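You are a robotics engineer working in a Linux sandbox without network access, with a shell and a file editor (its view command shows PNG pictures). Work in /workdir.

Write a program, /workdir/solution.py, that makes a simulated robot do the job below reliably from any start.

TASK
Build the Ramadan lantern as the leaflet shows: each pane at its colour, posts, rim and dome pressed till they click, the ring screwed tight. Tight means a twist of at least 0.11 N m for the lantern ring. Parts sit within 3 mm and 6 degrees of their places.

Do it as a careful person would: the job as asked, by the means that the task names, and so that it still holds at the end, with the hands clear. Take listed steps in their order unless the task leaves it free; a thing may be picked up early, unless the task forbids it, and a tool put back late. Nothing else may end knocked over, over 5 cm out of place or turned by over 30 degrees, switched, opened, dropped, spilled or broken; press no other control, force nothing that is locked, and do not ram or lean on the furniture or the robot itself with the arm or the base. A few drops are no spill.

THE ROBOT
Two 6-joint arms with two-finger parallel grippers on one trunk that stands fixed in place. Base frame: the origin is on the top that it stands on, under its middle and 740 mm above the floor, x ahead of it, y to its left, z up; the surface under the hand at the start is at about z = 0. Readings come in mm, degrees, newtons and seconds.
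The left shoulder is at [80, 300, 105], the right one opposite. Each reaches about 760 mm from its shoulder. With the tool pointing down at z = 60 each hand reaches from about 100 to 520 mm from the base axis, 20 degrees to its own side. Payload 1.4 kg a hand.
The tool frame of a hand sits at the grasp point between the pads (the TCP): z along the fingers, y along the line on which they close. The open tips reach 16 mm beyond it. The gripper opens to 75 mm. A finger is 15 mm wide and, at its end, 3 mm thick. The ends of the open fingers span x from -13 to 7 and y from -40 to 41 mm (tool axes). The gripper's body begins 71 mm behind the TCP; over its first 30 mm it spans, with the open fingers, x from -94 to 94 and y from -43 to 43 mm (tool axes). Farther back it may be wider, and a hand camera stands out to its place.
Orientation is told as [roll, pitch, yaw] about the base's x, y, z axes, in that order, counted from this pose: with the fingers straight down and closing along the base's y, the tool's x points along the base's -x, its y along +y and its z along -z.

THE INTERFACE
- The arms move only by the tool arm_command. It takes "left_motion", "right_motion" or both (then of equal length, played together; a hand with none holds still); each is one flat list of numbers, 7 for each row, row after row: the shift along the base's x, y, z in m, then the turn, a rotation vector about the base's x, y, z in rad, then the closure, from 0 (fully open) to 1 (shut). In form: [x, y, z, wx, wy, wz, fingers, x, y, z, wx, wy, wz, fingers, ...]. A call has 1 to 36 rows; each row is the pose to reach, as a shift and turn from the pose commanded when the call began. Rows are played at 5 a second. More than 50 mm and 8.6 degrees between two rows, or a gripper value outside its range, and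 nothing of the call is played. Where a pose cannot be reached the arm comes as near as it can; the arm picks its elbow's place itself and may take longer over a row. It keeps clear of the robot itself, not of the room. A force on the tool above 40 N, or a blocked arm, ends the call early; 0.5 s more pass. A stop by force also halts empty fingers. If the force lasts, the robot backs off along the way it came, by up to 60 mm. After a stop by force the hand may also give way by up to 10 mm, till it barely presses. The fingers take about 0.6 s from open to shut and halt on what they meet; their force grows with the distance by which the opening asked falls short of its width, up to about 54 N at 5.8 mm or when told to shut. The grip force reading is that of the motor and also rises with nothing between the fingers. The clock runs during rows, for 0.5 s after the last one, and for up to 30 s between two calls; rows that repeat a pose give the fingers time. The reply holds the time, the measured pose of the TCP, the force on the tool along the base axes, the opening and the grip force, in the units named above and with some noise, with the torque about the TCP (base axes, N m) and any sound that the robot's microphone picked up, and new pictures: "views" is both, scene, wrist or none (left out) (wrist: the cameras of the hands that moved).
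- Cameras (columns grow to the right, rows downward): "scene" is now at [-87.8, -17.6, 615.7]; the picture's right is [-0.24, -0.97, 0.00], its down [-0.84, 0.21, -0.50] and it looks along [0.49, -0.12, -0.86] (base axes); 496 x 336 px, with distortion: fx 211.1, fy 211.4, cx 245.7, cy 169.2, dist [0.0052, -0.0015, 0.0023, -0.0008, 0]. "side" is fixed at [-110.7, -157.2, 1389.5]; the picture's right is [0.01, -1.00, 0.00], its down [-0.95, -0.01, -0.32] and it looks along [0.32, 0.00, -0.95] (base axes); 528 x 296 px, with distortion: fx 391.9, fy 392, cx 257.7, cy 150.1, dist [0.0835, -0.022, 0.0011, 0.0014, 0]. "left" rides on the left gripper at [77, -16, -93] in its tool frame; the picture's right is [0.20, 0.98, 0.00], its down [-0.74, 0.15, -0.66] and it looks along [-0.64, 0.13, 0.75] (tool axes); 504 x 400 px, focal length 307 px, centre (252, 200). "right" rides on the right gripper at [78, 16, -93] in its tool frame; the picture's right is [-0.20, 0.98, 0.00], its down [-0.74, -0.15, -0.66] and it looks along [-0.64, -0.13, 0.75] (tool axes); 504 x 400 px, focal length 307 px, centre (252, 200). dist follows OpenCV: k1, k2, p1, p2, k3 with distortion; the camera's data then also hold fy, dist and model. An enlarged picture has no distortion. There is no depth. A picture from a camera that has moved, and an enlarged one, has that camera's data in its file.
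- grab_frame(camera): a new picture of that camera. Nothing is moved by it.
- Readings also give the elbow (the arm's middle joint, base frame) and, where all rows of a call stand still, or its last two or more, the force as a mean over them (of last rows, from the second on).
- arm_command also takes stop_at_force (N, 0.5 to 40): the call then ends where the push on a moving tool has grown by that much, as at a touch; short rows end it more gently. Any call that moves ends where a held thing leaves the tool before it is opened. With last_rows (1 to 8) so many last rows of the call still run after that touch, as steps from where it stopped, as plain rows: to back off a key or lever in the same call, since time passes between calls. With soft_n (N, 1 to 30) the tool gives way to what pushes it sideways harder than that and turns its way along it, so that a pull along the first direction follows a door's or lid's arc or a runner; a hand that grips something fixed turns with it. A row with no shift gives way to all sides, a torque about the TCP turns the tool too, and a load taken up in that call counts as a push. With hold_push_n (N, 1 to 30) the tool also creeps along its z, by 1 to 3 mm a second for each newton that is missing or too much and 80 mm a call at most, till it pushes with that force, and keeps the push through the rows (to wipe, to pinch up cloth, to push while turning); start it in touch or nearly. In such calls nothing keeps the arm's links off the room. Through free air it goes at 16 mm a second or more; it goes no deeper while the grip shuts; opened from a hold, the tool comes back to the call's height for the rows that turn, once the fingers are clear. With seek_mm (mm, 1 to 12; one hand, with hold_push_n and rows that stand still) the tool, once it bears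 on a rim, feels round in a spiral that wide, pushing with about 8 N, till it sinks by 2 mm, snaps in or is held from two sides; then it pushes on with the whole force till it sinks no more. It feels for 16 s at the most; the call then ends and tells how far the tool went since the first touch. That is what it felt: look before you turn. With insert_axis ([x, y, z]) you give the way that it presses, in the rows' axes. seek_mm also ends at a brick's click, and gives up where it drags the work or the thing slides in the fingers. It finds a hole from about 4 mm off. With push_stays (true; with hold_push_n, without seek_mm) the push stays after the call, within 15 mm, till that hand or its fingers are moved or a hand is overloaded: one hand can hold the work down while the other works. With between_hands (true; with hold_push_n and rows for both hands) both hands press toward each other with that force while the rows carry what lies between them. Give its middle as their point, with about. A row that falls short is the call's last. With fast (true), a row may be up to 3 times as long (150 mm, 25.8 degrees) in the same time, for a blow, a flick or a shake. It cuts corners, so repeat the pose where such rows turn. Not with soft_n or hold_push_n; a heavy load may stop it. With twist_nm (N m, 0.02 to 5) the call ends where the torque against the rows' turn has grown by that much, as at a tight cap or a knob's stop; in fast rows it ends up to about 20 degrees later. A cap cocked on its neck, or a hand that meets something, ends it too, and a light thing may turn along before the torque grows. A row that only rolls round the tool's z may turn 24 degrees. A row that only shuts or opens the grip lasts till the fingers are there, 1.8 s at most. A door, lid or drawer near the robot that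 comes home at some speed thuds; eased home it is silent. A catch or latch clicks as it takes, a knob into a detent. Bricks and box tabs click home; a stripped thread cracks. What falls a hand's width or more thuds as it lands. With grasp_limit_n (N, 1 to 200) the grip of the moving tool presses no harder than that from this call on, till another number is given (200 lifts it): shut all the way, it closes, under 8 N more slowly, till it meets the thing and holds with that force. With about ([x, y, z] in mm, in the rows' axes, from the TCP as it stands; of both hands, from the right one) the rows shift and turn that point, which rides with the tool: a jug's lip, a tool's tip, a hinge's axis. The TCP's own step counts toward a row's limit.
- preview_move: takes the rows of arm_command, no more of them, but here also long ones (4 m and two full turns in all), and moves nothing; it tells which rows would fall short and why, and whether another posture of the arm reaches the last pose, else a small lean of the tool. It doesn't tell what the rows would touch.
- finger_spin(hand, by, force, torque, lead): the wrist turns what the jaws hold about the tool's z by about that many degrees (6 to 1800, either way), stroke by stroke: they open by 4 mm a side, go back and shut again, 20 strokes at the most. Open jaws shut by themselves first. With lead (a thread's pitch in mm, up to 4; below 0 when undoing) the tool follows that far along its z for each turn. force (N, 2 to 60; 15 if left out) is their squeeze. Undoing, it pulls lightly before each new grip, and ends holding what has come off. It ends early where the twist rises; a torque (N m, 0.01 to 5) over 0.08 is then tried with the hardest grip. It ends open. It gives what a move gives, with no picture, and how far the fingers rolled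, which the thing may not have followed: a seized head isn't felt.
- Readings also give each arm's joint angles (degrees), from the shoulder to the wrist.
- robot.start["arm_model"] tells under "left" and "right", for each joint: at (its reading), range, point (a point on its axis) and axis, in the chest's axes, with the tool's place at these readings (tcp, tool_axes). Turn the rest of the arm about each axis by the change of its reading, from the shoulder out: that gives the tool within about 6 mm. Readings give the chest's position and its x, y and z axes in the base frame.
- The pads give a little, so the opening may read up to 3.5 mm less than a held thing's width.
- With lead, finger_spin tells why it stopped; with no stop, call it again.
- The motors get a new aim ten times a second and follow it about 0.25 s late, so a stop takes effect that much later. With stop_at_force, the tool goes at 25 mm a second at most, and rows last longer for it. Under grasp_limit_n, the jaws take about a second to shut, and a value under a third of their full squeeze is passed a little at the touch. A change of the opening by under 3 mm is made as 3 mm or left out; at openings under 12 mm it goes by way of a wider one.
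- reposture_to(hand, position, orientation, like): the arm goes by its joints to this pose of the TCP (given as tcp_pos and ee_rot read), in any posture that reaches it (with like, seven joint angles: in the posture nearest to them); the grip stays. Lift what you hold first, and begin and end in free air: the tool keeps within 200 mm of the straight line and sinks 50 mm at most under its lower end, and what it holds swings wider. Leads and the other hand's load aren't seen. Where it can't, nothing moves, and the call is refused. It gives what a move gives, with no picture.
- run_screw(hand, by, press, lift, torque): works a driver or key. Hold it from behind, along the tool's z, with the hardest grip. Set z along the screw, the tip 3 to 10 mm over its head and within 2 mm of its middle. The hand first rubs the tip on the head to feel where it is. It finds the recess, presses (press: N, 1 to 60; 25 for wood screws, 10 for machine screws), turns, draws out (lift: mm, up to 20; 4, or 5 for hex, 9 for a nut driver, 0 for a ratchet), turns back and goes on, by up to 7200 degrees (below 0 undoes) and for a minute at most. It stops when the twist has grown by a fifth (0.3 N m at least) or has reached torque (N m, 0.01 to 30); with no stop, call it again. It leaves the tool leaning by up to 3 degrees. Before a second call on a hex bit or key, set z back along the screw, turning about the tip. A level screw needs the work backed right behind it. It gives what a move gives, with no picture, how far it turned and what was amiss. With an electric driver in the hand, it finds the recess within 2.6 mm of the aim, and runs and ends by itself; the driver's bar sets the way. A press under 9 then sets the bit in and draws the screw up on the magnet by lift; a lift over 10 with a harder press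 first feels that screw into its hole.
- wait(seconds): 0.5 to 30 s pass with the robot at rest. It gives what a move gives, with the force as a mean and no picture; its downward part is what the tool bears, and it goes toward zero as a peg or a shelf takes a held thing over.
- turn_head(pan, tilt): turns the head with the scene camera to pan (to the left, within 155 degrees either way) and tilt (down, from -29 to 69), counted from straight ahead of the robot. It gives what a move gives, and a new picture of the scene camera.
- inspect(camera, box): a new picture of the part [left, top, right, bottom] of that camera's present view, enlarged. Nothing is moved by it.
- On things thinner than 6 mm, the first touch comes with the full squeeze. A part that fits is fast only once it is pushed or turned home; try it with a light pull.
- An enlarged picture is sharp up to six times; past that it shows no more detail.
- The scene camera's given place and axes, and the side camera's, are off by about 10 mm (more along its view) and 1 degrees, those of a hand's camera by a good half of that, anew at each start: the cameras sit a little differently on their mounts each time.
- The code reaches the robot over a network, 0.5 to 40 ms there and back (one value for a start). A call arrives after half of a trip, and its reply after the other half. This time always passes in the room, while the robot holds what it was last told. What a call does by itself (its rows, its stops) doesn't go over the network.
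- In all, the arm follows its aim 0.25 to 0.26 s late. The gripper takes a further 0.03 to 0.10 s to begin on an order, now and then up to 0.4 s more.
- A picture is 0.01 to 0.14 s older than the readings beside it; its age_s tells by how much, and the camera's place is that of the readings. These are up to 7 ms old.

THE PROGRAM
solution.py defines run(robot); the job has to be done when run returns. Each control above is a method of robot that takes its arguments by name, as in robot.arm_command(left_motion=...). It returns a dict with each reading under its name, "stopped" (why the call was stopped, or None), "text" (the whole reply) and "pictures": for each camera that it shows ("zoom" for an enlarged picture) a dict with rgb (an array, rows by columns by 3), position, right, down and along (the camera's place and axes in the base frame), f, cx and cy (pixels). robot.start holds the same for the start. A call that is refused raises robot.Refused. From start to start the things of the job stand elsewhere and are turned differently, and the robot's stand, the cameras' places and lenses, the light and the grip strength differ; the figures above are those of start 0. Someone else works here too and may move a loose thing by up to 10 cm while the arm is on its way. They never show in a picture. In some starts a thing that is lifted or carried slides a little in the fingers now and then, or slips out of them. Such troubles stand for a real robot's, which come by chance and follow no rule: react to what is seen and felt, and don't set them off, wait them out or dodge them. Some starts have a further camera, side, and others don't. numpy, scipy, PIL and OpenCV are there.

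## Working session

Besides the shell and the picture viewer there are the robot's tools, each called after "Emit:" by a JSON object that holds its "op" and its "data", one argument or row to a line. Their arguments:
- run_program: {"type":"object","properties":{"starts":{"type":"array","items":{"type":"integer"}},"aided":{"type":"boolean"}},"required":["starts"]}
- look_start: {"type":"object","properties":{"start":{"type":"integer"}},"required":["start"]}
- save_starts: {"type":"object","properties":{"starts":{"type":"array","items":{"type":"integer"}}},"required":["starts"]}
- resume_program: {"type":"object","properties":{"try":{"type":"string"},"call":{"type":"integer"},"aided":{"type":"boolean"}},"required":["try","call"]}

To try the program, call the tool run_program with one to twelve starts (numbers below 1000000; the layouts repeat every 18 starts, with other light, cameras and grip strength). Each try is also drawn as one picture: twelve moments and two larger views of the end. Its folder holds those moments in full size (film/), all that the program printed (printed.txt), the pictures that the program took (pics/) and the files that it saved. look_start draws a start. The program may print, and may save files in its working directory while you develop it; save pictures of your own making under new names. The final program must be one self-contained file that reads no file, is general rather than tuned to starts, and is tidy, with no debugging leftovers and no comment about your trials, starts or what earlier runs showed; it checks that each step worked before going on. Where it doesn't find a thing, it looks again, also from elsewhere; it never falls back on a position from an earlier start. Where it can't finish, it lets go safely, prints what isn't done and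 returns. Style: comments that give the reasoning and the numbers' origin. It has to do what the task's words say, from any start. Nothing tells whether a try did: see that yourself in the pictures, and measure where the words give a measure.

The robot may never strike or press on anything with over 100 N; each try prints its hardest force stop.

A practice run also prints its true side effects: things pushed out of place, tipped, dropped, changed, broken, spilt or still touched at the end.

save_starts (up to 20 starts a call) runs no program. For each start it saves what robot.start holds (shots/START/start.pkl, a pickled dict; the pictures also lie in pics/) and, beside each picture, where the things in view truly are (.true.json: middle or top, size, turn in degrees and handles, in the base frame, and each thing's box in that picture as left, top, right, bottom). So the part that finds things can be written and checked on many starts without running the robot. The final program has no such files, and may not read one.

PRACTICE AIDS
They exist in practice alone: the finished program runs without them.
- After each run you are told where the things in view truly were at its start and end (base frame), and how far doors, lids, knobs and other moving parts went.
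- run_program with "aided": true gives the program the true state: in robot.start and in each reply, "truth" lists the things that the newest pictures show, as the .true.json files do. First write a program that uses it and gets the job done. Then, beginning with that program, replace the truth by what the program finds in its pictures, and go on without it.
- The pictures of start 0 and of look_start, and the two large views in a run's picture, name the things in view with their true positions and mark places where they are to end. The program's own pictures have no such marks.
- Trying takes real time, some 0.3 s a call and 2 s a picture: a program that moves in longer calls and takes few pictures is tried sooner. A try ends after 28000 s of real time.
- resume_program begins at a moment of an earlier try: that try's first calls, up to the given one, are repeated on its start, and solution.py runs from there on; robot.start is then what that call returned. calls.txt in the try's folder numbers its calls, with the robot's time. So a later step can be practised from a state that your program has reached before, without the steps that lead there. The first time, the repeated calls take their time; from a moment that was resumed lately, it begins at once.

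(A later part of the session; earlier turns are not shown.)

```bash
cd /workdir; cat dev/arm.py dev/cell.py
```

```text
# ---------------------------------------------------------------- driving a soft arm
# Both figures were read off the arm: the stiffness from how far it trails under a known push, the
# friction from how far a command has to reverse before a joint follows.

STIFFNESS = np.array([80.0, 80, 80, 10, 10, 10])        # N m per rad
FRICTION = np.array([0.3, 0.5, 0.55, 0.45, 0.42, 0.35])     # degrees
# What is wrong with an arm's readings, as first guess and spread: each joint's offset and play
# (degrees), its flex (degrees per N m), and the camera's seat (mm, degrees).
ERRORS = np.r_[[0.0] * 6, [0.13] * 6, [0, 0.07, 0.03, 0.4, 0.6, 0], [0.0] * 6]
SPREAD = np.r_[[1.5] * 3, [3.0] * 3, [0.08] * 6, [0.01, 0.04, 0.04, 0.2, 0.2, 0.2], [6.0] * 3, [1.0] * 3]
MASSES = ((1, 1.2, (0, 0, 170)), (2, 0.9, (-50, 0, 140)), (3, 0.45, (0, 0, 60)), (5, 0.9, (-35, 0, -110)))


def torques(hand, q, link, point, force):
    """The torque (N m) at each joint from a force (N) on a point of this link."""
    frames = links(hand, q)
    at = frames[link] @ np.r_[point, 1.0]
    return np.stack([np.sum(f[..., :3, axis] * np.cross(at[..., :3] - f[..., :3, 3], force), -1) * (j <= link)
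                     for j, (f, axis) in enumerate(zip(frames[:5] + frames[4:5], (2, 1, 1, 1, 0, 2)))], -1) / 1000


def weight_torques(hand, q):
    return sum(torques(hand, q, link, point, -9.81 * mass * Z) for link, mass, point in MASSES)


def misreading(errors, lag, load):
    """True minus read joint angles; lag (-1 to 1) tells to which side each joint's play is taken up."""
    return errors[:6] - errors[6:12] * lag + errors[12:18] * load


def camera_pose(pic):
    return pose(Rot.from_matrix(np.array([pic['right'], pic['down'], pic['along']]).T).as_matrix(), pic['position'])


class Arm:
    """One arm. All poses and joint angles that go in or come out are true ones, not readings."""

    def __init__(self, cell, hand):
        self.cell, self.hand, self.other = cell, hand, None
        self.errors, self.slack = ERRORS.copy(), 20.0
        self.lag, self.side, self.sag, self.free_sag = np.zeros((4, 6))
        self.closure, self.held, self.grip, self.push = 0.0, None, None, np.zeros(6)
        self.take(cell.robot.start)
        self.aim = fk(hand, self.q)
        self.mount = inv(self.aim) @ camera_pose(cell.robot.start['pictures'][hand])

    def take(self, reply):
        roll, pitch, yaw = reply[self.hand + '_ee_rot']
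        self.q = ik(self.hand, shifted(*reply[self.hand + '_tcp_pos']) @ rz(yaw) @ ry(pitch) @ rx(roll) @ DOWN)
        self.width = float(reply[self.hand + '_width'])

    @property
    def joints(self):
        return self.q + misreading(self.errors, self.lag, weight_torques(self.hand, self.q) - self.push)

    @property
    def T(self):
        return fk(self.hand, self.joints)

    def camera(self, joints, errors=None):
        return fk(self.hand, joints) @ self.mount @ small((self.errors if errors is None else errors)[18:])

    def margin(self, joints):
        return margin(joints - self.errors[:6])

    def load(self):
        return np.c_[apply(self.grip, self.held.skin), np.zeros(len(self.held.skin))] if self.held else None

    def balls(self):
        centres, radii = arm_balls(self.hand, self.joints, self.width, self.load())
        return centres[0], radii + self.slack

    def torques(self, wrench, point=(0, 0, 0)):
        """The joint torques that put this force (N) and moment (N m), in base axes, on a point of the tool."""
        force, moment = np.asarray(wrench[:3], float), np.asarray(wrench[3:], float)
        moment = moment + np.cross(self.T[:3, :3] @ point, force) / 1000
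        return np.r_[force / 1000, moment] @ jacobian(self.hand, self.joints)

    def wrench(self, point=(0, 0, 0)):
        """The force and moment that the joints' springs now put on a point of the tool, beyond their friction."""
        lead = ik(self.hand, self.aim) - self.q - self.sag - FRICTION * self.side
        return np.linalg.solve(np.array([self.torques(w, point) for w in np.eye(6)]).T, np.radians(lead) * STIFFNESS)

    def relax(self, rows=4):
        """Take the push off, where the tool stands."""
        self.follow([self.joints] * rows, push=np.linspace(self.push, 0 * self.push, rows + 1)[1:], touching=True, rest=2)

    def follow(self, path, push=0.0, rest=2, touching=False, leeway=0.8, **options):
        """Play a path of postures, one to a row.

        The command runs ahead of each joint by its friction and by the sag that was last seen in free air.
        push holds joint torques to exert, for all rows or for each: it is asked for as a lead on the springs."""
        path = np.atleast_2d(path)
        push = np.broadcast_to(push, path.shape)
        sides = [self.side]
        for step in np.diff(np.vstack([self.joints, path]), axis=0):
            sides.append(np.clip(sides[-1] + step / 0.08, -1, 1))
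        sides = np.array(sides[1:])
        reads = path - misreading(self.errors, sides, weight_torques(self.hand, path) - push)
        orders = reads + FRICTION * sides + self.sag + np.degrees(push / STIFFNESS)
        orders = np.clip(orders, LIMITS[:, 0] + 0.5, LIMITS[:, 1] - 0.5)
        rows = [ik(self.hand, self.aim)]
        for order in orders:
            parts = int(stride(self.hand, np.array([rows[-1], order]))[0] / 40) + 1
            rows += list(np.linspace(rows[-1], order, parts + 1)[1:])
        rows = fk(self.hand, np.array(rows[1:] + rows[-1:] * rest))
        before = self.q
        for batch in np.array_split(rows, math.ceil(len(rows) / 36)):
            motion = [float(x) for T in batch for x in
                      (*(T[:3, 3] - self.aim[:3, 3]) / 1000, *turn_between(self.aim, T), self.closure)]
            reply = self.cell.call('arm_command', **{self.hand + '_motion': motion}, **options)
            self.aim = batch[-1]
            if reply['stopped'] or 'out of reach' in reply['text']:
                # The command has been cut back to somewhere unknown. The force reading tells how far it leads.
                wrench = -np.r_[reply[self.hand + '_contact_force'], reply[self.hand + '_ft_torque']]
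                lead = np.degrees(self.torques(wrench) / STIFFNESS) * (not reply['stopped'])
                self.aim, self.push = fk(self.hand, self.q + lead), np.zeros(6)
                raise Stopped('the %s arm fell short: %s' % (self.hand, reply['stopped'] or 'out of reach'))
        # The motors went along the plan, bent so that it ends where they were read; the play trails them.
        went = reads + (self.q - reads[-1]) * np.linspace(0, 1, len(reads) + 1)[1:, None]
        for step in np.diff(np.vstack([before, went]), axis=0):
            self.lag = np.clip(self.lag + step / np.maximum(self.errors[6:12], 0.03), -1, 1)
        self.side, self.push = sides[-1], push[-1]
        if not touching:
            self.sag = np.clip(orders[-1] - self.q - FRICTION * self.side, self.free_sag - leeway, self.free_sag + leeway)

    def travel(self, goal, parking=False):
        """Go to a posture or pose by a free way, slowly where it is tight and at the way's corners."""
        goal = goal if goal.ndim == 1 else ik(self.hand, goal)
        if self.margin(goal) < 0:
            raise Trouble('the %s arm cannot reach its goal' % self.hand)
        if arms_apart(self, np.linspace(self.joints, goal, 8)[1:]).min() < 30 and not parking:
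            self.other.park()
        way, path = route(self, goal), []
        for a, b in zip(way, way[1:]):
            postures, along = leg(self.hand, a, b, 6.0)
            speed = np.minimum(0.6 * clearance(self, postures), 0.7 * np.minimum(along, along[-1] - along))
            rows = np.r_[0, np.cumsum(np.diff(along) / np.clip(speed[1:] + 5, 6, 36))]
            share = np.interp(np.linspace(0, rows[-1], int(rows[-1]) + 2)[1:], rows, np.linspace(0, 1, len(rows)))
            path += list(a + share[:, None] * (b - a))
        self.follow(path, leeway=3.0)
        self.free_sag = self.sag

    def park(self):
        """Go high above this arm's own side of the table, out of the other's way."""
        home = ik(self.hand, shifted(230, 300 * SIDE[self.hand], 240) @ ry(-25) @ DOWN)
        if np.abs(self.joints - home).max() > 5:
            self.travel(home, parking=True)

    def line(self, *goals, step=5.0, push=0.0, **options):
        """Move the tool straight from pose to pose, so many mm to a row, while the push changes evenly."""
        poses = [self.T]
        for goal in goals:
            start = poses[-1]
            shift, spin = goal[:3, 3] - start[:3, 3], turn_between(start, goal)
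            n = int(max(norm(shift), 100 * norm(spin)) / step) + 1
            poses += [pose(turn(spin * k / n) @ start[:3, :3], start[:3, 3] + shift * k / n) for k in range(1, n + 1)]
        path = ik(self.hand, np.array(poses[1:]))
        if self.margin(path).min() < -2:
            raise Trouble('the %s arm cannot follow a straight line there' % self.hand)
        self.follow(path, np.linspace(self.push, np.broadcast_to(push, 6), len(path) + 1)[1:], **options)

    def settle(self, goal, point=(0, 0, 0), within=0.8, tries=3):
        """Correct in free air until this point of the tool is where the goal pose has it."""
        for _ in range(tries):
            if norm(apply(self.T, point) - apply(goal, point)) < within:
                break
            self.line(goal)

    def fingers(self, opening, **options):
        """Set the opening (mm; 0 is the full squeeze) while the arm's command stays as it is."""
        self.closure = float(np.clip(1 - opening / FULL_OPENING, 0, 1))
        motion = [0.0] * 6 + [self.closure]
        self.cell.call('arm_command', **{self.hand + '_motion': motion * 4}, **options)


# ---------------------------------------------------------------- the robot as a whole, and its calibration

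MAST = [Piece(None, lathe([(45, 0), (45, 25)], 8), rough=True), Piece(None, block((-22, 22), (-22, 22), (0, 700)), rough=True)]


class Cell:
    """The robot, what it knows of the room, and the pictures by which it has measured its own errors."""

    def __init__(self, robot):
        self.robot, self.things = robot, [Thing('mast', MAST, shifted(-10), 5.0)]
        self.arms = {hand: Arm(self, hand) for hand in SIDE}
        self.left, self.right = self.arms.values()
        self.left.other, self.right.other = self.right, self.left
        self.lens = dict(robot.start['pictures'])
        self.base = Thing('base', base_model(), turns=6)
        self.things.append(self.base)
        self.floor = 100.0      # until the table has been searched, the hands stay above anything on it
        self.head_error, self.sightings, self.marks = np.zeros(6), [], []
        self.heard = ''

    def obstacles(self):
        return [t for t in self.things if t.T is not None and t not in (self.left.held, self.right.held)]

    def parts_in(self, holder):
        return [t for t in self.things if t.holder is holder]

    def put(self, thing, T):
        """Note where a thing is; what stands in it goes with it."""
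        thing.T, thing.slack = T, 0.0
        for part in self.parts_in(thing):
            part.T = T @ part.seat

    def set_in(self, part, holder, seat):
        part.holder, part.seat, part.T = holder, seat, holder.T @ seat

    def whole(self, thing):
        """The model of a thing with all that stands in it."""
        return thing.model + [q.placed(part.seat) for part in self.parts_in(thing) for q in part.model]

    def call(self, control, **arguments):
        try:
            reply = getattr(self.robot, control)(**arguments)
        except self.robot.Refused as refusal:
            raise Trouble('%s was refused: %s' % (control, refusal))
        self.heard += str(reply.get('heard', ''))
        if 'left_tcp_pos' in reply:
            for arm in self.arms.values():
                arm.take(reply)
                if arm.held:
                    arm.held.T = arm.T @ arm.grip
        return reply

    def camera(self, name):
        if name == 'scene':
            return camera_pose(self.lens[name]) @ small(self.head_error)
        return self.arms[name].camera(self.arms[name].joints)

    def look(self, name, points=None, border=8.0, box=None):
        """A picture from this camera, enlarged (up to six times) so that it just shows the points."""
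        lens = self.lens[name]
        size = np.array(lens['rgb'].shape[1::-1])
        if points is not None:
            d = apply(inv(self.camera(name)), points)
            depth = np.maximum(d[:, 2:], 30.0)
            low = np.clip((lens['f'] * (d[:, :2] - border) / depth).min(0) + (lens['cx'], lens['cy']), 0, size)
            high = np.clip((lens['f'] * (d[:, :2] + border) / depth).max(0) + (lens['cx'], lens['cy']), 0, size)
            half = size * np.clip(((high - low) / size).max(), 1 / 6, 1) / 2
            middle = np.clip((low + high) / 2, half, size - half)
            box = np.r_[middle - half, middle + half]
        box = [int(round(x)) for x in ((0, 0, *size) if box is None else box)]
        pic = self.call('inspect', camera=name, box=box)['pictures']['zoom']
        if name != 'scene':     # the camera's place has more digits than the tool's reading
            arm = self.arms[name]
            arm.q = ik(name, camera_pose(pic) @ inv(arm.mount))
            if arm.held:
                arm.held.T = arm.T @ arm.grip
        blockers = [b for a in self.arms.values()
                    for b in arm_blockers(a.hand, a.joints, a.width)[-1 if a.hand == name else 0:]]
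        view = View(pic, self.camera(name), blockers)
        view.name = name
        view.readings = None if name == 'scene' else (arm.q, arm.lag, weight_torques(name, arm.q) - arm.push)
        return view

    def posed(self, name, readings, errors):
        """Where a camera was at these readings, if the robot has these errors."""
        if name == 'scene':
            return camera_pose(self.lens[name]) @ small(errors[name])
        q, lag, load = readings
        return self.arms[name].camera(q + misreading(errors[name], lag, load), errors[name])

    def sight(self, view, found, mark):
        """Keep a fitted pose for the calibration: that of a numbered flat thing, or (None) of the hand's own fingers."""
        floor = np.r_[[0.3] * 3, [0.001] * 3]
        weights = np.linalg.cholesky(np.linalg.inv(0.3 * found.cov + np.diag(floor ** 2))).T
        self.sightings.append((view.name, view.readings, inv(view.T) @ found.T, weights, mark))

    def calibrate(self):
        """Find the errors of both arms and the head, and the marks' places, that agree best with all sightings."""
        def unpack(x):
            return {'left': x[:24], 'right': x[24:48], 'scene': x[48:54]}, x[54:].reshape(-1, 3)

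        def misfit(x, sighting):
            errors, marks = unpack(x)
            name, readings, seen, weights, mark = sighting
            if mark is None:
                off = inv(self.arms[name].mount @ small(errors[name][18:]) @ seen)
            else:
                off = inv(self.posed(name, readings, errors) @ seen) @ shifted(*marks[mark][:2]) @ rz(marks[mark][2])
            return weights @ (sixes(off) * np.r_[1, 1, 1, np.radians([1, 1, 1])])

        x = np.r_[self.left.errors, self.right.errors, self.head_error, np.ravel(self.marks)]
        guess = np.r_[ERRORS, ERRORS, np.zeros(6), x[54:]]
        spread = np.r_[SPREAD, SPREAD, 8, 8, 15, 1, 1, 1, np.full(len(x) - 54, 1e3)]
        own = {'left': range(24), 'right': range(24, 48), 'scene': range(48, 54)}
        for _ in range(3):
            H, g = np.diag(spread ** -2.0), (guess - x) / spread ** 2
            for sighting in self.sightings:
                mark = sighting[-1]
                used = [*own[sighting[0]], *([] if mark is None else range(54 + 3 * mark, 57 + 3 * mark))]
                r = misfit(x, sighting)
                J = np.array([misfit(x + 1e-3 * np.eye(len(x))[k], sighting) - r for k in used]).T / 1e-3
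                trust = 1 / (1 + r @ r / 100) if len(self.sightings) > 8 else 1.0
                H[np.ix_(used, used)] += trust * J.T @ J
                g[used] -= trust * J.T @ r
            x = x + np.linalg.solve(H, g)
        errors, marks = unpack(x)
        self.left.errors, self.right.errors, self.head_error, self.marks = *errors.values(), list(marks)
        return [norm(misfit(x, sighting)) for sighting in self.sightings]


def measure_fingers(cell, arm):
    """See where the open fingers are in the hand's own camera, which ties that camera to the fingertips."""
    view = cell.look(arm.hand, box=(126, 60, 378, 260))
    view.blockers = []
    model = hand_model(round(arm.width))
    found = fit([view], model, arm.T, 6, 0.5, search=16, reach=5)
    found = fit([view], model, found.T, 3, 0.5)
    if found.good(0.7):
        cell.sight(view, found, None)
    return found.good(0.7)


def calibrate_arm(cell, arm, base, count):
    """Look at the base from postures as unlike as possible, and learn the arm's errors as the views come in."""
    visited, seen, fingers = [arm.joints], 0, False
    for _ in range(2 * count):
        choices = viewpoints(arm, apply(base.T, (0, 0, 20)), (190, 400))
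        if seen >= count or not len(choices):
            break
        unlike = cdist(choices, visited).min(1)
        visited.append(choices[np.argmax(unlike) if seen else np.argmin(np.abs(unlike - 30))])
        arm.travel(visited[-1])
        fingers = fingers or measure_fingers(cell, arm)
        doubt = 45.0 if seen < 3 else 15.0
        view = cell.look(arm.hand, apply(base.T, base.points), doubt)
        found = fit([view], base.model, base.T, doubt, doubt / 7, search=doubt, reach=7)
        found = fit([view], base.model, found.T, 10, 3)
        if found.good(0.55, 80):
            seen += 1
            cell.sight(view, found, len(cell.marks) - 1)
            cell.calibrate()
            base.T = shifted(*cell.marks[-1][:2]) @ rz(cell.marks[-1][2])
        note('calib', arm.hand, arm.joints, found.share, found.count, cell.marks[-1], view=view, items=[(base.model, found.T)])
    if seen < 3 or not fingers:
        raise Trouble('the %s hand cannot be calibrated' % arm.hand)
    arm.slack = 0.0
```

```bash
cd /workdir; cat dev/skills.py dev/steps.py
```

```text
# ---------------------------------------------------------------- looking at a part, taking it, bringing it in

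def others(cell, *things):
    """What may stand in the way of a look at these things."""
    return [(t.model, t.T) for t in cell.things if t.T is not None and t not in things and t.lumps[0].colour]


def lantern_model(cell):
    """The base with all that is built in. Panes and candle stand loosely, so nothing is measured by them."""
    model = list(cell.base.model)
    for part in cell.parts_in(cell.base):
        for q in part.model:
            colour = 'gold' if q.colour == 'brass' else q.colour
            model.append(Piece(colour, q.points, q.normal, colour in COLOURS + ('wax', 'white')).placed(part.seat))
    return model


def lantern_body(cell):
    return Body(lantern_model(cell), cell.base.T, (3, 3, 2), (0.6, 0.6, 1.2),
                blockers=others(cell, cell.base, *cell.parts_in(cell.base)))


def see(arm, thing, search=12.0, shift=(10, 10, 2), tilt=(0.7, 0.7, 10)):
    """Look at a thing with this hand's camera and, if it is about where it was, put its pose right."""
    cell = arm.cell
    model, blockers = cell.whole(thing), others(cell, thing, *cell.parts_in(thing))
    view = cell.look(arm.hand, apply(thing.T, np.vstack([q.points for q in model])), search + 6)
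    found = fit([view], model, thing.T, shift, tilt, search, pose(p=thing.T[:3, 3]), blockers)
    note('see', thing.name, found.T, sixes(inv(thing.T) @ found.T), found.share, found.count, view=view, items=[(model, found.T)], blockers=blockers)
    if found.good(0.45):
        cell.put(thing, found.T)
    return found.good(0.45)


def look_over(arm, thing, distances, **doubt):
    """Go to the nearest posture that shows the whole thing from above and aslant, and put its pose right."""
    target = apply(thing.T, thing.middle)
    choices = viewpoints(arm, target, distances, turns=45, tilts=(0, 35))
    if not len(choices):
        raise Trouble('the %s arm cannot look at the %s' % (arm.hand, thing.name))
    arm.travel(choices[np.argmin(np.linalg.norm(choices - arm.joints, axis=1))])
    return see(arm, thing, **doubt)


def held_at(point, tilt, pad=(2, 0, 8)):
    """Tool poses that point along a part's x, tilted so far, and have this point of it on this spot of the pads."""
    return shifted(*point) @ ry(-np.asarray(tilt, float)) @ DOWN @ shifted(*-np.array(pad, float))


def ease(arm, poses, opening, ignore):
    """How comfortably the empty arm takes each of these tool poses: joint range to spare plus room."""
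    postures = ik(arm.hand, poses)
    spare = arm.margin(postures)
    score = np.full(spare.shape, -np.inf)
    if np.any(spare > 2):
        room = clearance(arm, postures[spare > 2], opening, ignore, loaded=False, alone=True)
        score[spare > 2] = np.where(room > 0, np.minimum(spare[spare > 2], 14) + np.minimum(room, 12), -np.inf)
    return score


def approach(T, distance):
    """The tool pose so far before a grasp: between straight up and straight back along the fingers."""
    away = np.asarray(Z - 0.6 * T[..., :3, 2])
    out = np.array(T)
    out[..., :3, 3] += distance * away / np.linalg.norm(away, axis=-1, keepdims=True)
    return out


def choose_grasp(arms, part, grasps, costs, opening, lift, goals, hover):
    """The arm, the turn of the part and the grasp with which both taking it and setting it down are easiest.

    Returns the arm, the part's pose so turned, and the tool's pose on the part."""
    best = (-np.inf,)
    for arm in arms:
        take = (part.T @ part.alike)[:, None] @ grasps
        take = np.min([ease(arm, T, opening, [part]) for T in (take, approach(take, 40), shifted(z=lift) @ take)], 0)
        usable = np.isfinite(take).any(0)
        leave = goals[:, None] @ grasps[usable]
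        leave = np.min([ease(arm, T, opening, [part]) for T in (leave, shifted(z=hover) @ leave)], 0)
        # Other things being equal, the wrist is best left unrolled.
        roll = np.abs(ik(arm.hand, (part.T @ part.alike)[:, None] @ grasps[usable])[..., 5])
        score = take[:, usable] + leave.max(0) - costs[usable] - 0.03 * roll
        if score.size and score.max() > best[0]:
            i, j = np.unravel_index(np.argmax(score), score.shape)
            best = (score.max(), arm, part.T @ part.alike[i], grasps[usable][j])
    if len(best) == 1:
        raise Trouble('no hand can take the %s and bring it to its place' % part.name)
    note('grasp', part.name, best[0], best[1].hand, best[3])
    return best[1:]


def easiest(arm, goals, hover, opening):
    """Of the poses that are all the same for the held part, the one that the arm reaches best."""
    tools = goals @ inv(arm.grip)
    score = np.min([ease(arm, T, opening, [arm.held]) for T in (tools, shifted(z=hover) @ tools)], 0)
    if np.isinf(score.max()):
        raise Trouble('the %s cannot be brought to its place as it is held' % arm.held.name)
    return np.argmax(score - 0.03 * np.abs(ik(arm.hand, tools)[:, 5]))


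def take(arm, part, grasp, opening, width, lift, bear=0.0, **doubt):
    """Come up to a part, looking at it on the way, close on it and lift it."""
    arm.closure = 1 - opening / FULL_OPENING
    arm.travel(approach(part.T @ grasp, 40))
    if not see(arm, part, **doubt):
        raise Trouble('the %s is not where it was' % part.name)
    arm.line(approach(part.T @ grasp, 14))
    see(arm, part, **{**doubt, 'search': 0})
    if bear:
        arm.settle(shifted(z=9) @ part.T @ grasp, (2, 0, 16))
        arm.line(shifted(z=-bear) @ part.T @ grasp, step=3, touching=True)
    else:
        arm.settle(part.T @ grasp, (2, 0, 8), 1.5, 2)
    before = inv(arm.T) @ part.T
    note('at grasp', sixes(inv(part.T @ grasp) @ arm.T))
    arm.fingers(0)
    note('closed', arm.width, DBG['last'][arm.hand + '_gripper_force'])
    if not width - 4.0 < arm.width < width + 2.5:
        arm.fingers(opening)
        arm.line(approach(arm.T, 40))
        raise Trouble('the fingers missed the %s' % part.name)
    # The pads have centred the part between them and turned it flat against them.
    meant = inv(grasp)
    off = sixes(before @ grasp)
    part.holder = None
    arm.held, arm.grip = part, small(off * [1, 0, 1, 0, 1, 0]) @ meant
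    arm.line(shifted(z=lift) @ arm.T)
    note('lifted', arm.width)


def facing(camera, target):
    return angle(target - camera[:3, 3], camera[:3, :3] @ (0, -0.2, 1)) < 25


def watch(arm, target):
    """See to it that a second camera has this spot in view, past the lantern and across the holding hand's own view.

    That is the head's or the other hand's where they are, if they will do; else the other hand goes to a better place."""
    cell, other = arm.cell, arm.other
    choices = np.vstack([other.joints, other.joints, viewpoints(other, target, (190, 330), 1200, 80, (15, 75))])
    blockers = others(cell, arm.held) + arm_blockers(arm.hand, arm.joints, arm.width)
    spots, own = target + np.vstack([circle(7, 2, 6), circle(7, 18, 6)]), unit((target - cell.camera(arm.hand)[:3, 3])[:2])
    cameras = other.camera(choices)
    cameras[0] = cell.camera('scene')
    sight = target - cameras[:, :3, 3]
    sight /= np.linalg.norm(sight, axis=1, keepdims=True)
    score = np.abs(sight[:, 0] * own[1] - sight[:, 1] * own[0]) - np.abs(sight[:, 2] + 0.5) \
        - 0.003 * np.linalg.norm(choices - other.joints, axis=1) + 0.02 * np.minimum(arms_apart(other, choices), 50)
    score[:2] += 0.5, 0.3 if facing(cameras[1], target) else -9
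    shortlist = np.union1d(np.argsort(-score)[:60], [0, 1])
    shown = np.array([1 - hidden(T[:3, 3], spots, blockers).mean() for T in cameras[shortlist]])
    for best in shortlist[np.argsort(-score[shortlist] - 2.5 * shown)[:3]]:
        note('watch', best, len(choices), sight[best], score[best], shown[list(shortlist).index(best)])
        try:
            return best < 2 or other.travel(choices[best], parking=True)
        except Trouble:
            pass


def measure(arm, part, search=0.0):
    """See the part and the lantern in the same pictures, so that no error of the arm comes between them.

    One camera tells little of a slide along its line of sight, so all three look. Returns the part's fit."""
    cell = arm.cell
    lantern, loose = lantern_body(cell), 2.0 if search else 1.0
    around = apply(cell.base.T, np.vstack([q.points for q in lantern.model if not q.rough]))
    points = np.vstack([apply(part.T, part.points), around[around[:, 2] > part.T[2, 3] - 125]])
    body = Body(part.model, part.T, loose * np.array([1.3, 0.4, 1.3]), loose * np.array([0.5, 1.3, 0.5]),
                arm.T @ shifted(2, 0, 8), others(cell, part))
    near = cell.look(arm.hand, points)
    sights = [(near, lantern, None), (near, body, None)]
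    for name in ['scene'] + [arm.other.hand] * facing(cell.camera(arm.other.hand), points.mean(0)):
        far, seen = cell.look(name, points), lantern_body(cell)
        fit_together([(far, seen, None)], 8)
        note('  far', name, seen.x[:3], seen.share, seen.count)
        if seen.good(0.5, 50):
            far.place(inv(seen.motion) @ far.T)
            sights.append((far, body, lantern))
    fit_together(sights, search)
    note('lantern', lantern.x[:3], np.degrees(lantern.x[3:]), lantern.share, lantern.count)
    note('held', body.x[:3], np.degrees(body.x[3:]), body.share, body.count, 'rel', inv(lantern.T) @ body.T)
    for v, _, _ in sights[2:]: v.place(lantern.motion @ v.T)
    cell.put(cell.base, lantern.T)
    for v, _, _ in sights[1:]: note('  ', view=v, items=[(part.model, body.T, others(cell, part)), (lantern.model, lantern.T, lantern.blockers)])
    if body.good(0.3):
        part.T = body.T
        if arm.held is part:
            arm.grip = inv(arm.T) @ body.T
    return body


def tool_for(arm, place):
    """The tool pose that has the held part at this pose on the base."""
    return arm.cell.base.T @ place @ inv(arm.grip)


def offset(arm, place):
    """Shift (mm) and turn (degrees) of the held part from this pose on the base."""
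    return sixes(inv(arm.cell.base.T @ place) @ arm.T @ arm.grip)


def let_go(arm, opening):
    part = arm.held
    arm.held = None
    arm.fingers(opening)
    arm.line(approach(arm.T, 35))
    return part


# ---------------------------------------------------------------- the steps of the leaflet

def drag(arm, goal):
    """Slide the pinched base to the goal. It takes about 7 N, which the arm is asked for beforehand."""
    base, centre = arm.held, arm.grip[:3, 3]
    force, moment = 5.0, 0.0
    for _ in range(16):
        way, spin = (goal[:3, 3] - base.T[:3, 3]) * (1, 1, 0), wrap(heading(goal[:, 0]) - heading(base.T[:, 0]))
        left = max(norm(way), 2 * abs(spin))
        note('drag', base.T, left, force, moment, arm.width, DBG['last'][arm.hand + '_contact_force'])
        if left < 8:
            break
        share = min(1.0, 30 / left)
        there = shifted(*base.T[:2, 3] + share * way[:2]) @ rz(heading(base.T[:, 0]) + share * spin)
        arm.line(there @ inv(arm.grip), push=arm.torques(np.r_[force * way / left, 0, 0, moment], centre), touching=True)
        wrench = arm.wrench(centre)
        force, moment = np.clip(wrench[:3] @ unit(way), 3, 14), np.clip(wrench[5], -0.7, 0.7)
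    arm.relax()


# Where to try next (mm) when a part bears on the edge of its opening.
NUDGES = [(0, 0), (0, 0)] + [tuple(p[:2]) for p in circle(2.2, 0, 4)]


def bring(arm, place, point=(0, 0, 0)):
    """Carry the held part to this pose on the base, and get the other hand to watch this point of it."""
    arm.travel(tool_for(arm, place))
    watch(arm, apply(arm.cell.base.T @ place, point))
    if not measure(arm, arm.held, 6).good(0.3):
        raise Trouble('the %s is not seen in the hand' % arm.held.name)


def hover(arm, place, point=(0, 0, 0)):
    """Bring this point of the held part to where it is at this pose on the base, going by fresh pictures."""
    arm.line(tool_for(arm, place))
    for _ in range(3):
        measure(arm, arm.held)
        miss = norm(apply(arm.held.T, point) - apply(arm.cell.base.T @ place, point))
        arm.settle(tool_for(arm, place), apply(arm.grip, point), tries=2)
        note('hover', miss, offset(arm, place))
        if miss < 3.0:
            break


def pecks(arm, entry, point=(0, 0, 0), depth=4.5):
    """Lower the held part into an opening, which it meets at the pose entry; where it bears, try beside that.

    Yields each time that the part has sunk in, and goes on trying for as long as it is asked to."""
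    for nudge in NUDGES:
        there = shifted(*nudge) @ entry
        hover(arm, shifted(z=3) @ there, point)
        arm.line(tool_for(arm, shifted(z=-depth) @ there), step=2, touching=True)
        sunk = (apply(arm.cell.base.T @ entry, point) - apply(arm.held.T, point))[2]
        note('peck', nudge, sunk, offset(arm, entry), DBG['last'][arm.hand + '_contact_force'])
        if sunk > 0.45 * depth:
            yield
        arm.line(shifted(z=max(4 - offset(arm, entry)[2], 2)) @ arm.T, step=3, touching=True)
    raise Trouble('the %s finds no way into its place' % arm.held.name)


def fetch(cell, arms, part, grasps, costs, opening, width, lift, seat, height, **doubt):
    """Take the part with the hand and grasp that suit its seat. Returns the arm and the seat, turned to suit it."""
    arm, part.T, grasp = choose_grasp(arms, part, grasps, costs, opening, lift, cell.base.T @ seat @ part.alike, height)
    take(arm, part, grasp, opening, width, lift, **doubt)
    cell.heard = ''
    return arm, seat @ part.alike[easiest(arm, cell.base.T @ seat @ part.alike, height, opening)]


def press(arm, seat, point, forces):
    """Press the held part straight down at this point of it, harder and harder, until it clicks."""
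    for force in forces:
        there = shifted(z=-max(offset(arm, seat)[2], 0) - 1) @ arm.T
        arm.line(there, step=1, push=arm.torques(np.r_[-force * Z, 0, 0, 0], apply(arm.grip, point)), touching=True)
        note('press', force, arm.cell.heard, offset(arm, seat), DBG['last'][arm.hand + '_contact_force'], arm.width)
        if 'snap' in arm.cell.heard:
            break
    arm.relax()
    return 'snap' in arm.cell.heard


def leave(arm, seat, opening):
    """Let go of the part and see that it sits in its place."""
    part = let_go(arm, opening)
    measure(arm, part)
    note('LEFT', part.name, sixes(inv(arm.cell.base.T @ seat) @ part.T))
    arm.cell.set_in(part, arm.cell.base, seat)


def set_candle(cell, candle):
    tilts = np.array([10, 20, 30, 40, 50.0])
    arm, seat = fetch(cell, cell.arms.values(), candle, held_at((0, 0, 44), tilts), 0.3 * tilts, 44, 22, 30,
                      shifted(z=WELL_FLOOR), 35)
    bring(arm, shifted(z=35) @ seat)
    next(pecks(arm, shifted(z=10) @ seat))
    arm.line(tool_for(arm, shifted(z=-4) @ seat), step=2, touching=True)
    leave(arm, seat, 40)


def set_pane(cell, pane, slot):
    tilts = np.array([15, 20, 25, 30, 35, 40, 50.0])
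    arm, seat = fetch(cell, cell.arms.values(), pane, held_at((0, 0, PANE_HEIGHT - 12), tilts), 0.4 * tilts, 22, 4, 30,
                      rz(60 * slot + 30) @ shifted(SLOT_OUT, 0, WELL_FLOOR) @ rz(90), 30, search=14, shift=(4, 4, 2), tilt=(2, 2, 3))

    def slanted(along, height, slant=6.0):
        return seat @ shifted(21 + along, 0, height) @ ry(slant) @ shifted(-21)

    top, corner = BASE_TOP - WELL_FLOOR, (21, 0, 0)
    bring(arm, shifted(z=32) @ seat)
    next(pecks(arm, slanted(-3, top - 0.5), corner))
    arm.line(*[tool_for(arm, T) for T in (slanted(4, top - 4.5), slanted(4, top - 4.5, 0), slanted(0, top - 8, 0))], step=2, touching=True)
    note('upright', offset(arm, seat), DBG['last'][arm.hand + '_contact_force'])
    arm.line(tool_for(arm, shifted(z=-3) @ seat), step=2, touching=True)
    leave(arm, seat, 14)


def set_post(cell, post, corner):
    tilts = np.array([10, 15, 20, 25, 30, 35, 40.0])
    grasps = on_axis(POST_HEIGHT, tilts)
    arm, seat = fetch(cell, cell.arms.values(), post, grasps, 0.4 * tilts, 9, 4.6, 30,
                      rz(60 * corner) @ shifted(PIN_OUT, 0, BASE_TOP), 15, bear=2.0, search=14, shift=(4, 4, 2), tilt=(1.5, 1.5, 0.1))
    outward = seat[:3, 3] * (1, 1, 0) / PIN_OUT
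    bring(arm, shifted(*(14 * outward + 15 * Z)) @ seat)
    for _ in pecks(arm, shifted(z=PIN_TOP - BASE_TOP) @ seat):
        if press(arm, seat, (0, 0, 0), (12, 24)):
            break
    leave(arm, seat, 12)


def set_rim(cell, rim):
    tilts = np.array([10, 20, 30, 40.0])
    grasps = np.vstack([held_at((0, side * COLLAR_OUT, RIM_PLATE + 1.5), tilts, (7, 0, TIP)) for side in (1, -1)])
    arm, seat = fetch(cell, cell.arms.values(), rim, grasps, 0.4 * np.tile(tilts, 2), 16, 2.5, 30,
                      shifted(z=BASE_TOP + POST_HEIGHT), 18)
    bring(arm, shifted(z=18) @ seat)
    for _ in pecks(arm, shifted(z=POST_PIN) @ seat):
        if press(arm, seat, arm.held.T[:3, :3].T @ (apply(arm.T, (3, 0, 12)) - arm.held.T[:3, 3]), (5, 10, 15, 20, 25, 30)):
            break
        raise Trouble('no snap')
    leave(arm, seat, 14)


def on_axis(height, tilts):
    """Grasps on a round part with the fingertips' low corners at this height."""
    return held_at((0, 0, height + 4 * np.tan(np.radians(tilts))), tilts, (3, 0, TIP))


def set_dome(cell, dome):
    tilts = np.array([25, 30, 35, 40, 45.0])
    grasps = (rz(np.arange(0, 60, 20))[:, None] @ on_axis(63, tilts)).reshape(-1, 4, 4)
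    arm, seat = fetch(cell, cell.arms.values(), dome, grasps, 0.4 * np.tile(tilts, 3), 44, 23.8, 30,
                      shifted(z=BASE_TOP + POST_HEIGHT + RIM_PLATE), 20)
    bring(arm, shifted(z=20) @ seat)
    for _ in pecks(arm, shifted(z=COLLAR_TOP - RIM_PLATE) @ seat):
        if press(arm, seat, (0, 0, 0), (5, 10, 15, 20, 25, 30)):
            break
        raise Trouble('no snap')
    leave(arm, seat, 40)


def set_crown(cell, crown):
    tilts = np.array([30, 35, 40, 45.0])
    arm, seat = fetch(cell, cell.arms.values(), crown, on_axis(2.5, tilts), 0.4 * tilts, 52, 32, 30,
                      cell.dome.seat @ shifted(z=KNOB_TOP), 30)
    bring(arm, shifted(z=30) @ seat)
    next(pecks(arm, shifted(z=STUD_TOP - KNOB_TOP) @ seat))
    arm.line(tool_for(arm, shifted(z=-2) @ seat), step=2.5, touching=True)
    leave(arm, seat, 46)
```

```bash
cd /workdir; cat dev/dbg.py dev/tcom.py dev/t13.py dev/t14.py dev/t15.py dev/dv.py; cat l.sh build.sh
```

```text
# ---- dev only
import pickle, time, traceback, os
np.set_printoptions(precision=2, suppress=True, linewidth=200)
DBG = dict(n=0, cell=None, t0=time.time(), truth={}, time=0)
def show(T): return np.r_[T[:3, 3], Rot.from_matrix(T[:3, :3]).as_euler('xyz', degrees=True)]
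def fmt(a):
    if isinstance(a, tuple): a = np.array(a, float)
    if isinstance(a, np.ndarray): return str(show(a) if a.shape == (4, 4) else a).replace('  ', ' ').replace('  ', ' ')
    return '%.2f' % a if isinstance(a, float) else str(a)
def drawn(v, items, blockers=()):
    im = np.clip(v.rgb[:, :, ::-1] * 1.25, 0, 255).astype(np.uint8).copy()
    for model, T, *bl in items:
        P, n, c = outline(v, model, T, bl[0] if bl else blockers)
        if not len(P): continue
        uv = v.project(apply(T, P)); off, cl = find_edges(v, uv, n, c, 3); kk = v.f / max(60, np.median(v.depth(apply(T, P))))
        for p, o, k in zip(uv, off, cl):
            cv2.circle(im, tuple(np.round(p * 8).astype(int)), 6, (0, 255, 0) if k > 0.17 and abs(o) < max(1.2, .4 * kk) else (255, 0, 255), -1, cv2.LINE_AA, 3)
    return im
def note(*a, view=None, items=(), blockers=()):
    tag = ''
    if view is not None:
        DBG['n'] += 1; tag = '#%d' % DBG['n']
        cv2.imwrite('v%03d.jpg' % DBG['n'], drawn(view, items, blockers), [cv2.IMWRITE_JPEG_QUALITY, 88])
    with open('log.txt', 'a') as f: print('c%d' % DBG.get('calls', 0), *map(fmt, a), tag, file=f)
_call = Cell.call
def _logged(self, control, **k):
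    DBG['calls'] = DBG.get('calls', 0) + 1
    t = time.time(); r = _call(self, control, **k); DBG[control] = DBG.get(control, 0) + time.time() - t; DBG['last'] = r if 'left_contact_force' in r else DBG.get('last'); DBG['time'] = r.get('time', DBG['time'])
    if r.get('truth'):
        DBG['now'] = r['truth']
        for t in (r['truth']['things'] if isinstance(r['truth'], dict) else r['truth']): DBG['truth'][t['name']] = t
    if control == 'arm_command':
        extra = [l for l in r['text'].split('\n') if not l.startswith(('time', 'left_', 'right_', 'chest', 'head', 'right j', 'left j'))]
        if extra or r['stopped']: note('  TEXT', r['stopped'], extra, [k for k in r if not k.startswith(('left', 'right', 'chest', 'head'))])
    return r
Cell.call = _logged
def keepview(v):
    return dict(rgb=v.raw, f=v.f, cx=v.c[0], cy=v.c[1], T=v.T, name=v.name, blockers=[([(q.colour, q.points) for q in m], T) for m, T in v.blockers])
_vinit = View.__init__
def _vi(self, pic, *a, **k):
    _vinit(self, pic, *a, **k); self.raw = pic['rgb']
View.__init__ = _vi
def truthT(t): return shifted(t['centre'][0], t['centre'][1], t['foot_top_z'][0]) @ rz(t['yaw'])
def run(robot):
    import cProfile, pstats
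    pr = cProfile.Profile()
    try: pr.runcall(main, robot)
    except Exception as e: print(' < '.join('%s:%d' % (f.name, f.lineno) for f in traceback.extract_tb(e.__traceback__)[:1:-1]), repr(e))
    pstats.Stats(pr, stream=open('prof.txt', 'w')).sort_stats('cumtime').print_stats(45)
    print('real %.0f sim %.0f calls %d arm %.0f pics %.0f' % (time.time() - DBG['t0'], DBG['time'], DBG.get('calls', 0), DBG.get('arm_command', 0), DBG.get('inspect', 0)))
def save_state(cell, name):
    plain = lambda o, keys: {k: getattr(o, k) for k in keys if hasattr(o, k)}
    st = dict(calls=DBG['calls'], cell=plain(cell, ('lens', 'floor', 'head_error', 'sightings', 'marks', 'colours')),
              arms={h: dict(plain(a, ('errors', 'slack', 'lag', 'side', 'sag', 'free_sag', 'closure', 'grip', 'push', 'aim', 'mount', 'q')), held=cell.things.index(a.held) if a.held else None) for h, a in cell.arms.items()},
              things=[dict(plain(t, ('name', 'T', 'slack', 'seat')), holder=cell.things.index(t.holder) if t.holder else None) for t in cell.things])
    pickle.dump(st, open('state_%s.pkl' % name, 'wb')); print('state', name, DBG['calls'], 'sim', DBG['time'])
def load_state(robot, path, make):
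    st = pickle.load(open(path, 'rb')); robot.start['pictures'] = st['cell']['lens']; DBG['calls'] = st['calls']
    if 'left_tcp_pos' not in robot.start: print('no readings in start')
    cell = Cell(robot); cell.__dict__.update(st['cell']); make(cell, st)
    for t, d in zip(cell.things, st['things']):
        assert t.name == d['name'], (t.name, d['name']); t.T, t.slack, t.seat = None if d['T'] is None else small(sixes(d['T'])), d['slack'], d['seat']; h = d.get('holder', 1 if d['seat'] is not None else None); t.holder = None if h is None else cell.things[h]
    for h, a in cell.arms.items():
        a.__dict__.update(st['arms'][h]); a.held = None if a.held is None else cell.things[a.held]
    return cell
def make(cell, st=None):
    wall=lambda x,y:Thing('wall',[Piece(None,block(x,y,(0,900)))],np.eye(4),3)
    cell.things+=[wall((548,900),(-900,900)),wall((-100,900),(465,900)),wall((-100,900),(-900,-620)),wall((425,900),(-900,-160))]
    cell.colours=('blue','red','green')*2; cell.base.model=base_model(cell.colours)
    cell.panes=[Thing(c+' pane',pane_model(c),turns=2) for c in ('red','red','green','green','blue','blue')]
    cell.posts=[Thing('post',POST,turns=24) for _ in range(6)]
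    cell.candle,cell.rim,cell.dome,cell.crown,cell.ring=Thing('candle',CANDLE,turns=24),Thing('rim',RIM,turns=6),Thing('dome',dome_model(),turns=6),Thing('crown',CROWN,turns=24),Thing('ring',ring_model(),turns=2)
    cell.racks=[Thing('pane rack',PANE_RACK),Thing('post rack',POST_RACK)]
    cell.things+=cell.panes+cell.posts+[cell.candle,cell.rim,cell.dome,cell.crown,cell.ring]+cell.racks
def park(a): a.travel(shifted(230,300*SIDE[a.hand],240)@ry(-25)@DOWN)
def setup(robot):
    cell=Cell(robot); make(cell); tr=robot.start['truth']; tr=tr['things'] if isinstance(tr,dict) else tr
    by=lambda n:sorted([t for t in tr if n in t['name']],key=lambda t:-t['centre'][1])
    for p,t in zip(cell.panes+cell.posts,by('pane')+by('post')): p.T=truthT(t)
    for p in (cell.base,cell.candle,cell.rim,cell.crown): p.T=truthT(by(p.name)[0])
    for r,ps,a in zip(cell.racks,(cell.panes,cell.posts),(10,-2)): r.T=shifted(*np.mean([p.T[:2,3] for p in ps],0))@rz(a)
    cell.dome.T=shifted(290,-255); cell.ring.T=shifted(292,-411,10.4)@rz(146)@rx(-99); cell.dome.slack=cell.ring.slack=15
    cell.lens['scene']=cell.call('turn_head',pan=0,tilt=54)['pictures']['scene']
    for a in cell.arms.values(): park(a)
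    base=cell.base; bt=base.T; cell.marks.append(np.r_[bt[:2,3],heading(bt[:,0])])
    v=cell.look('scene',apply(bt,base.points),30); F=fit([v],base.model,bt,20,2,search=30,reach=6); F=fit([v],base.model,F.T,10,2); cell.sight(v,F,0)
    for a in (cell.left,cell.right): calibrate_arm(cell,a,base,6); park(a)
    print(np.array(cell.calibrate())); print(cell.marks,show(bt)); cell.floor=0
    save_state(cell,'calib'); return cell
def main(robot):
    cell=load_state(robot,'/workdir/runs/017_start12/state_looked.pkl',make); a=cell.right
    cell.dome.T=shifted(292,-255.3)@rz(58); cell.ring.T=shifted(300,-406.5,13.3)@rz(142)@rx(-102); cell.dome.slack=cell.ring.slack=0
    a.closure=1.0
    def rep(*t): L=DBG['last']; note(*t,'tip',apply(a.T,(1,0,16)),'lead',ik('right',a.aim)-a.q,'F',np.array(L.get('right_mean force') or L['right_contact_force']),np.array(L['right_ft_torque']))
    for tilt in (12,35):
        G=shifted(225,-75,0)@rz(50)@ry(-tilt)@DOWN@shifted(-1,0,-16)
        a.travel(shifted(z=25)@G); rep('above')
        a.line(shifted(z=6)@G); rep('6')
        a.line(shifted(z=-3)@G,touching=True); rep('-3')
        q=a.joints
        for f in (5,10,15,20,25,30,20,10,0):
            a.follow(q,push=torques('right',q,5,(1,0,16),-f*Z),touching=True); rep('f',f,'want',np.degrees(a.push/STIFFNESS))
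            if f==20: cell.call('wait',seconds=2); rep('wait')
        a.line(shifted(z=25)@G,touching=True); rep('up')
    G=shifted(225,-75,0)@rz(50)@ry(-12)@DOWN@shifted(-1,0,-16)
    a.travel(shifted(z=25)@G); a.line(shifted(z=3)@G); rep('3')
    r=cell.call('arm_command',right_motion=[0,0,0,0,0,0,1.]*15,hold_push_n=20,insert_axis=[0,0,-1]); rep('hold'); note(r['text'])
    r=cell.call('wait',seconds=1); rep('wait')
    r=cell.call('arm_command',right_motion=[0,0,0.02,0,0,0,1.]*3); rep('up')
def main(robot):
    cell=load_state(robot,'/workdir/runs/017_start12/state_looked.pkl',make); a=cell.right
    cell.dome.T=shifted(292,-255.3)@rz(58); cell.ring.T=shifted(300,-406.5,13.3)@rz(142)@rx(-102); cell.dome.slack=cell.ring.slack=0
    base=cell.base
    grasps=held_at((0,(WELL_SIDE+BASE_SIDE)/2,BASE_TOP-8),[0,8],(0,0,16))
    goal=shifted(245,-15)@rz(heading(base.T[:,0])+20)
    G=base.alike[:,None]@grasps
    sc=np.min([ease(a,T@G,66,[base]) for T in (base.T,goal,shifted(z=40)@base.T)],0)-0.03*np.abs(ik('right',goal@G)[...,5])
    g=G.reshape(-1,4,4)[np.argmax(sc)]
    take(a,base,g,66,52.5,0)
    drag(a,goal); note('end',base.T,goal)
    let_go(a,66); base.T=shifted(*base.T[:2,3])@rz(heading(base.T[:,0])); see(a,base)
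    cell.marks.append(np.r_[base.T[:2,3],heading(base.T[:,0])])
    calibrate_arm(cell,a,base,3); park(a); calibrate_arm(cell,cell.left,base,4)
    print(np.array(cell.calibrate()),cell.marks)
    save_state(cell,'dragged')
    set_candle(cell,cell.candle)
    save_state(cell,'candle')
def main(robot):
    cell=load_state(robot,'/workdir/runs/027_start12/state_post2.pkl',make)
    for k in range(3,6):
        set_post(cell,cell.posts[k],k)
        save_state(cell,'post%d'%k)
    look_over(cell.left,cell.rim,(220,300),search=15)
    set_rim(cell,cell.rim); save_state(cell,'rim')
    look_over(cell.right,cell.dome,(220,300),search=15)
    set_dome(cell,cell.dome); save_state(cell,'dome')
    look_over(cell.right,cell.crown,(200,280),search=15)
    set_crown(cell,cell.crown); save_state(cell,'crown')
# offline helpers
import json, pickle, glob, sys, os, time
for _f in ('geo','see','body','makers'): exec(compile(open(f'/workdir/dev/{_f}.py').read(),_f,'exec'))
np.set_printoptions(precision=2,suppress=True,linewidth=170)
def camT(p): return pose(Rot.from_matrix(np.array([p['right'],p['down'],p['along']],float).T).as_matrix(),p['position'])
def mkview(p,blockers=()):
    v=View(p,camT(p),blockers); v.raw=p['rgb']; return v
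def load(f,blockers=()):
    f=f[:-4] if f.endswith('.png') else f
    p=json.load(open(f+'.json')); p['rgb']=cv2.imread(f+'.png')[:,:,::-1]; return mkview(p,blockers)
def draw(v,items,blockers=(),gain=1.3,sc=1):
    im=np.clip(getattr(v,'raw',v.rgb)[:,:,::-1]*gain,0,255).astype(np.uint8).copy()
    if sc!=1: im=cv2.resize(im,None,fx=sc,fy=sc,interpolation=cv2.INTER_CUBIC)
    for model,T in items:
        X,n,c=outline(v,model,T,blockers)
        if not len(X): continue
        uv=v.project(apply(T,X)); off,cl=find_edges(v,uv,n,c,3); kk=v.f/max(60,np.median(v.depth(apply(T,X))))
        for p,o,k in zip(uv,off,cl):
            cv2.circle(im,tuple(np.round(((p+0.5)*sc-0.5)*8).astype(int)),6,(0,255,0) if k>0.17 and abs(o)<max(1.2,.4*kk) else (255,0,255),-1,cv2.LINE_AA,3)
    return im
def mont(ims,cols,out='/workdir/tmp/a.png'):
    H=max(i.shape[0] for i in ims); W=max(i.shape[1] for i in ims); rows=(len(ims)+cols-1)//cols
    M=np.zeros((rows*H,cols*W,3),np.uint8)
    for k,i in enumerate(ims): M[k//cols*H:k//cols*H+i.shape[0],k%cols*W:k%cols*W+i.shape[1]]=i
    cv2.imwrite(out,M)
def show(T): return np.r_[T[:3,3],Rot.from_matrix(T[:3,:3]).as_euler('xyz',degrees=True)]
def readT(r,h):
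    a=r[h+'_ee_rot']; return shifted(*r[h+'_tcp_pos'])@rz(a[2])@ry(a[1])@rx(a[0])@DOWN
def dims(maker,d,items,free,bias=False,it=4,width=0.6):
    """items: dict(T, obs=[(view,args,blockers)], sig); joint fit of the named dims and all poses"""
    src=open('/workdir/dev/see.py').read(); i=src.index('def outline'); j=src.index('def find_edges')
    src=src[i:j].replace('def outline','def outline2').replace('q.points[i]','q.ext[i]').replace('q.points[j]','q.ext[j]').replace('np.zeros((0, 3))','np.zeros((0,NX))')
    ns=dict(globals()); ns['NX']=3+3*len(free); exec(src,ns); d=dict(d); bi=0.0
    for item in items: item.setdefault('T0',item['T'])
    for rnd in range(it):
        m=len(free)+1; H=np.eye(m)*0.05; g=np.zeros(m); H[-1,-1]=0.05 if bias else 1e9; back=[]; rs=[]; cache={}
        for item in items:
            T=item['T']; S=item.get('sig',(15,5)); As=[];Bs=[];ws=[];os_=[]
            for v,args,bl in item['obs']:
                if args not in cache:
                    M=maker(d,*args); Ms=[maker({**d,k:d[k]+0.01},*args) for k in free]
                    for n,q in enumerate(M): q.ext=np.hstack([q.points]+[(mm[n].points-q.points)/0.01 for mm in Ms])
                    cache[args]=M
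                k=v.f/v.depth(T[:3,3])
                E,n,c=ns['outline2'](v,cache[args],T,bl,3.0)
                if len(E)<5: continue
                Xp=E[:,:3]; P=apply(T,Xp); uv=v.project(P); off,cl=find_edges(v,uv,n,c,max(3,k*width*2)); off=off-bi
                dd=(P-v.o)@v.R; dP=v.f/dd[:,2:]*(np.c_[n,-np.sum(n*dd[:,:2],1)/dd[:,2]]@v.R.T)@T[:3,:3]
                As.append(np.c_[dP,np.cross(Xp,dP)]); Bs.append(np.c_[np.einsum('nkj,nj->nk',E[:,3:].reshape(len(E),-1,3),dP),np.ones(len(E))])
                ws.append(ramp(cl,0.12,0.4)/(1+(off/max(0.8,width*k))**2)**2); os_.append(off); rs.append(off[cl>0.3])
            if not As: back.append(None); continue
            A=np.vstack(As);Bm=np.vstack(Bs);w=np.concatenate(ws);off=np.concatenate(os_)
            s=np.r_[np.broadcast_to(S[0],3),np.radians(np.broadcast_to(S[1],3))]; x0=sixes(inv(item['T0'])@T); x0[3:]=np.radians(x0[3:])
            AA=np.linalg.inv(A.T@(A*w[:,None])+np.diag(s**-2.)); AB=A.T@(Bm*w[:,None]); Ar=A.T@(w*off)-x0/s**2
            H+=Bm.T@(Bm*w[:,None])-AB.T@AA@AB; g+=Bm.T@(w*off)-AB.T@AA@Ar; back.append((AA,AB,Ar))
        dx=np.linalg.solve(H,g)
        for k,e in zip(free,dx): d[k]+=e
        bi+=dx[-1]
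        for item,b in zip(items,back):
            if b: x=b[0]@(b[2]-b[1]@dx); item['T']=item['T']@pose(turn(x[3:]),x[:3])
    print({k:round(float(d[k]),2) for k in free},'bias %.2f'%bi,'mad %.2f'%np.median(np.abs(np.concatenate(rs))),'sd',np.sqrt(np.diag(np.linalg.inv(H)))[:-1])
    return d
def unkeep(k):
    v=View(k,k['T'],[([Piece(c,p,rough=True) for c,p in m],T) for m,T in k['blockers']]); v.raw=k['rgb']; v.name=k['name']; return v
def truthT(t): return shifted(t['centre'][0], t['centre'][1], t['foot_top_z'][0]) @ rz(t['yaw'])
#!/bin/sh
d=$(ls -d /workdir/runs/* | tail -1); echo $d; grep -v '^c[0-9]*    #' $d/log.txt | tail -n ${1:-200}
#!/bin/sh
cd /workdir/dev; cat "$@" > ../solution.py; python3 -m pyflakes ../solution.py 2>/dev/null; python3 -m py_compile ../solution.py
```

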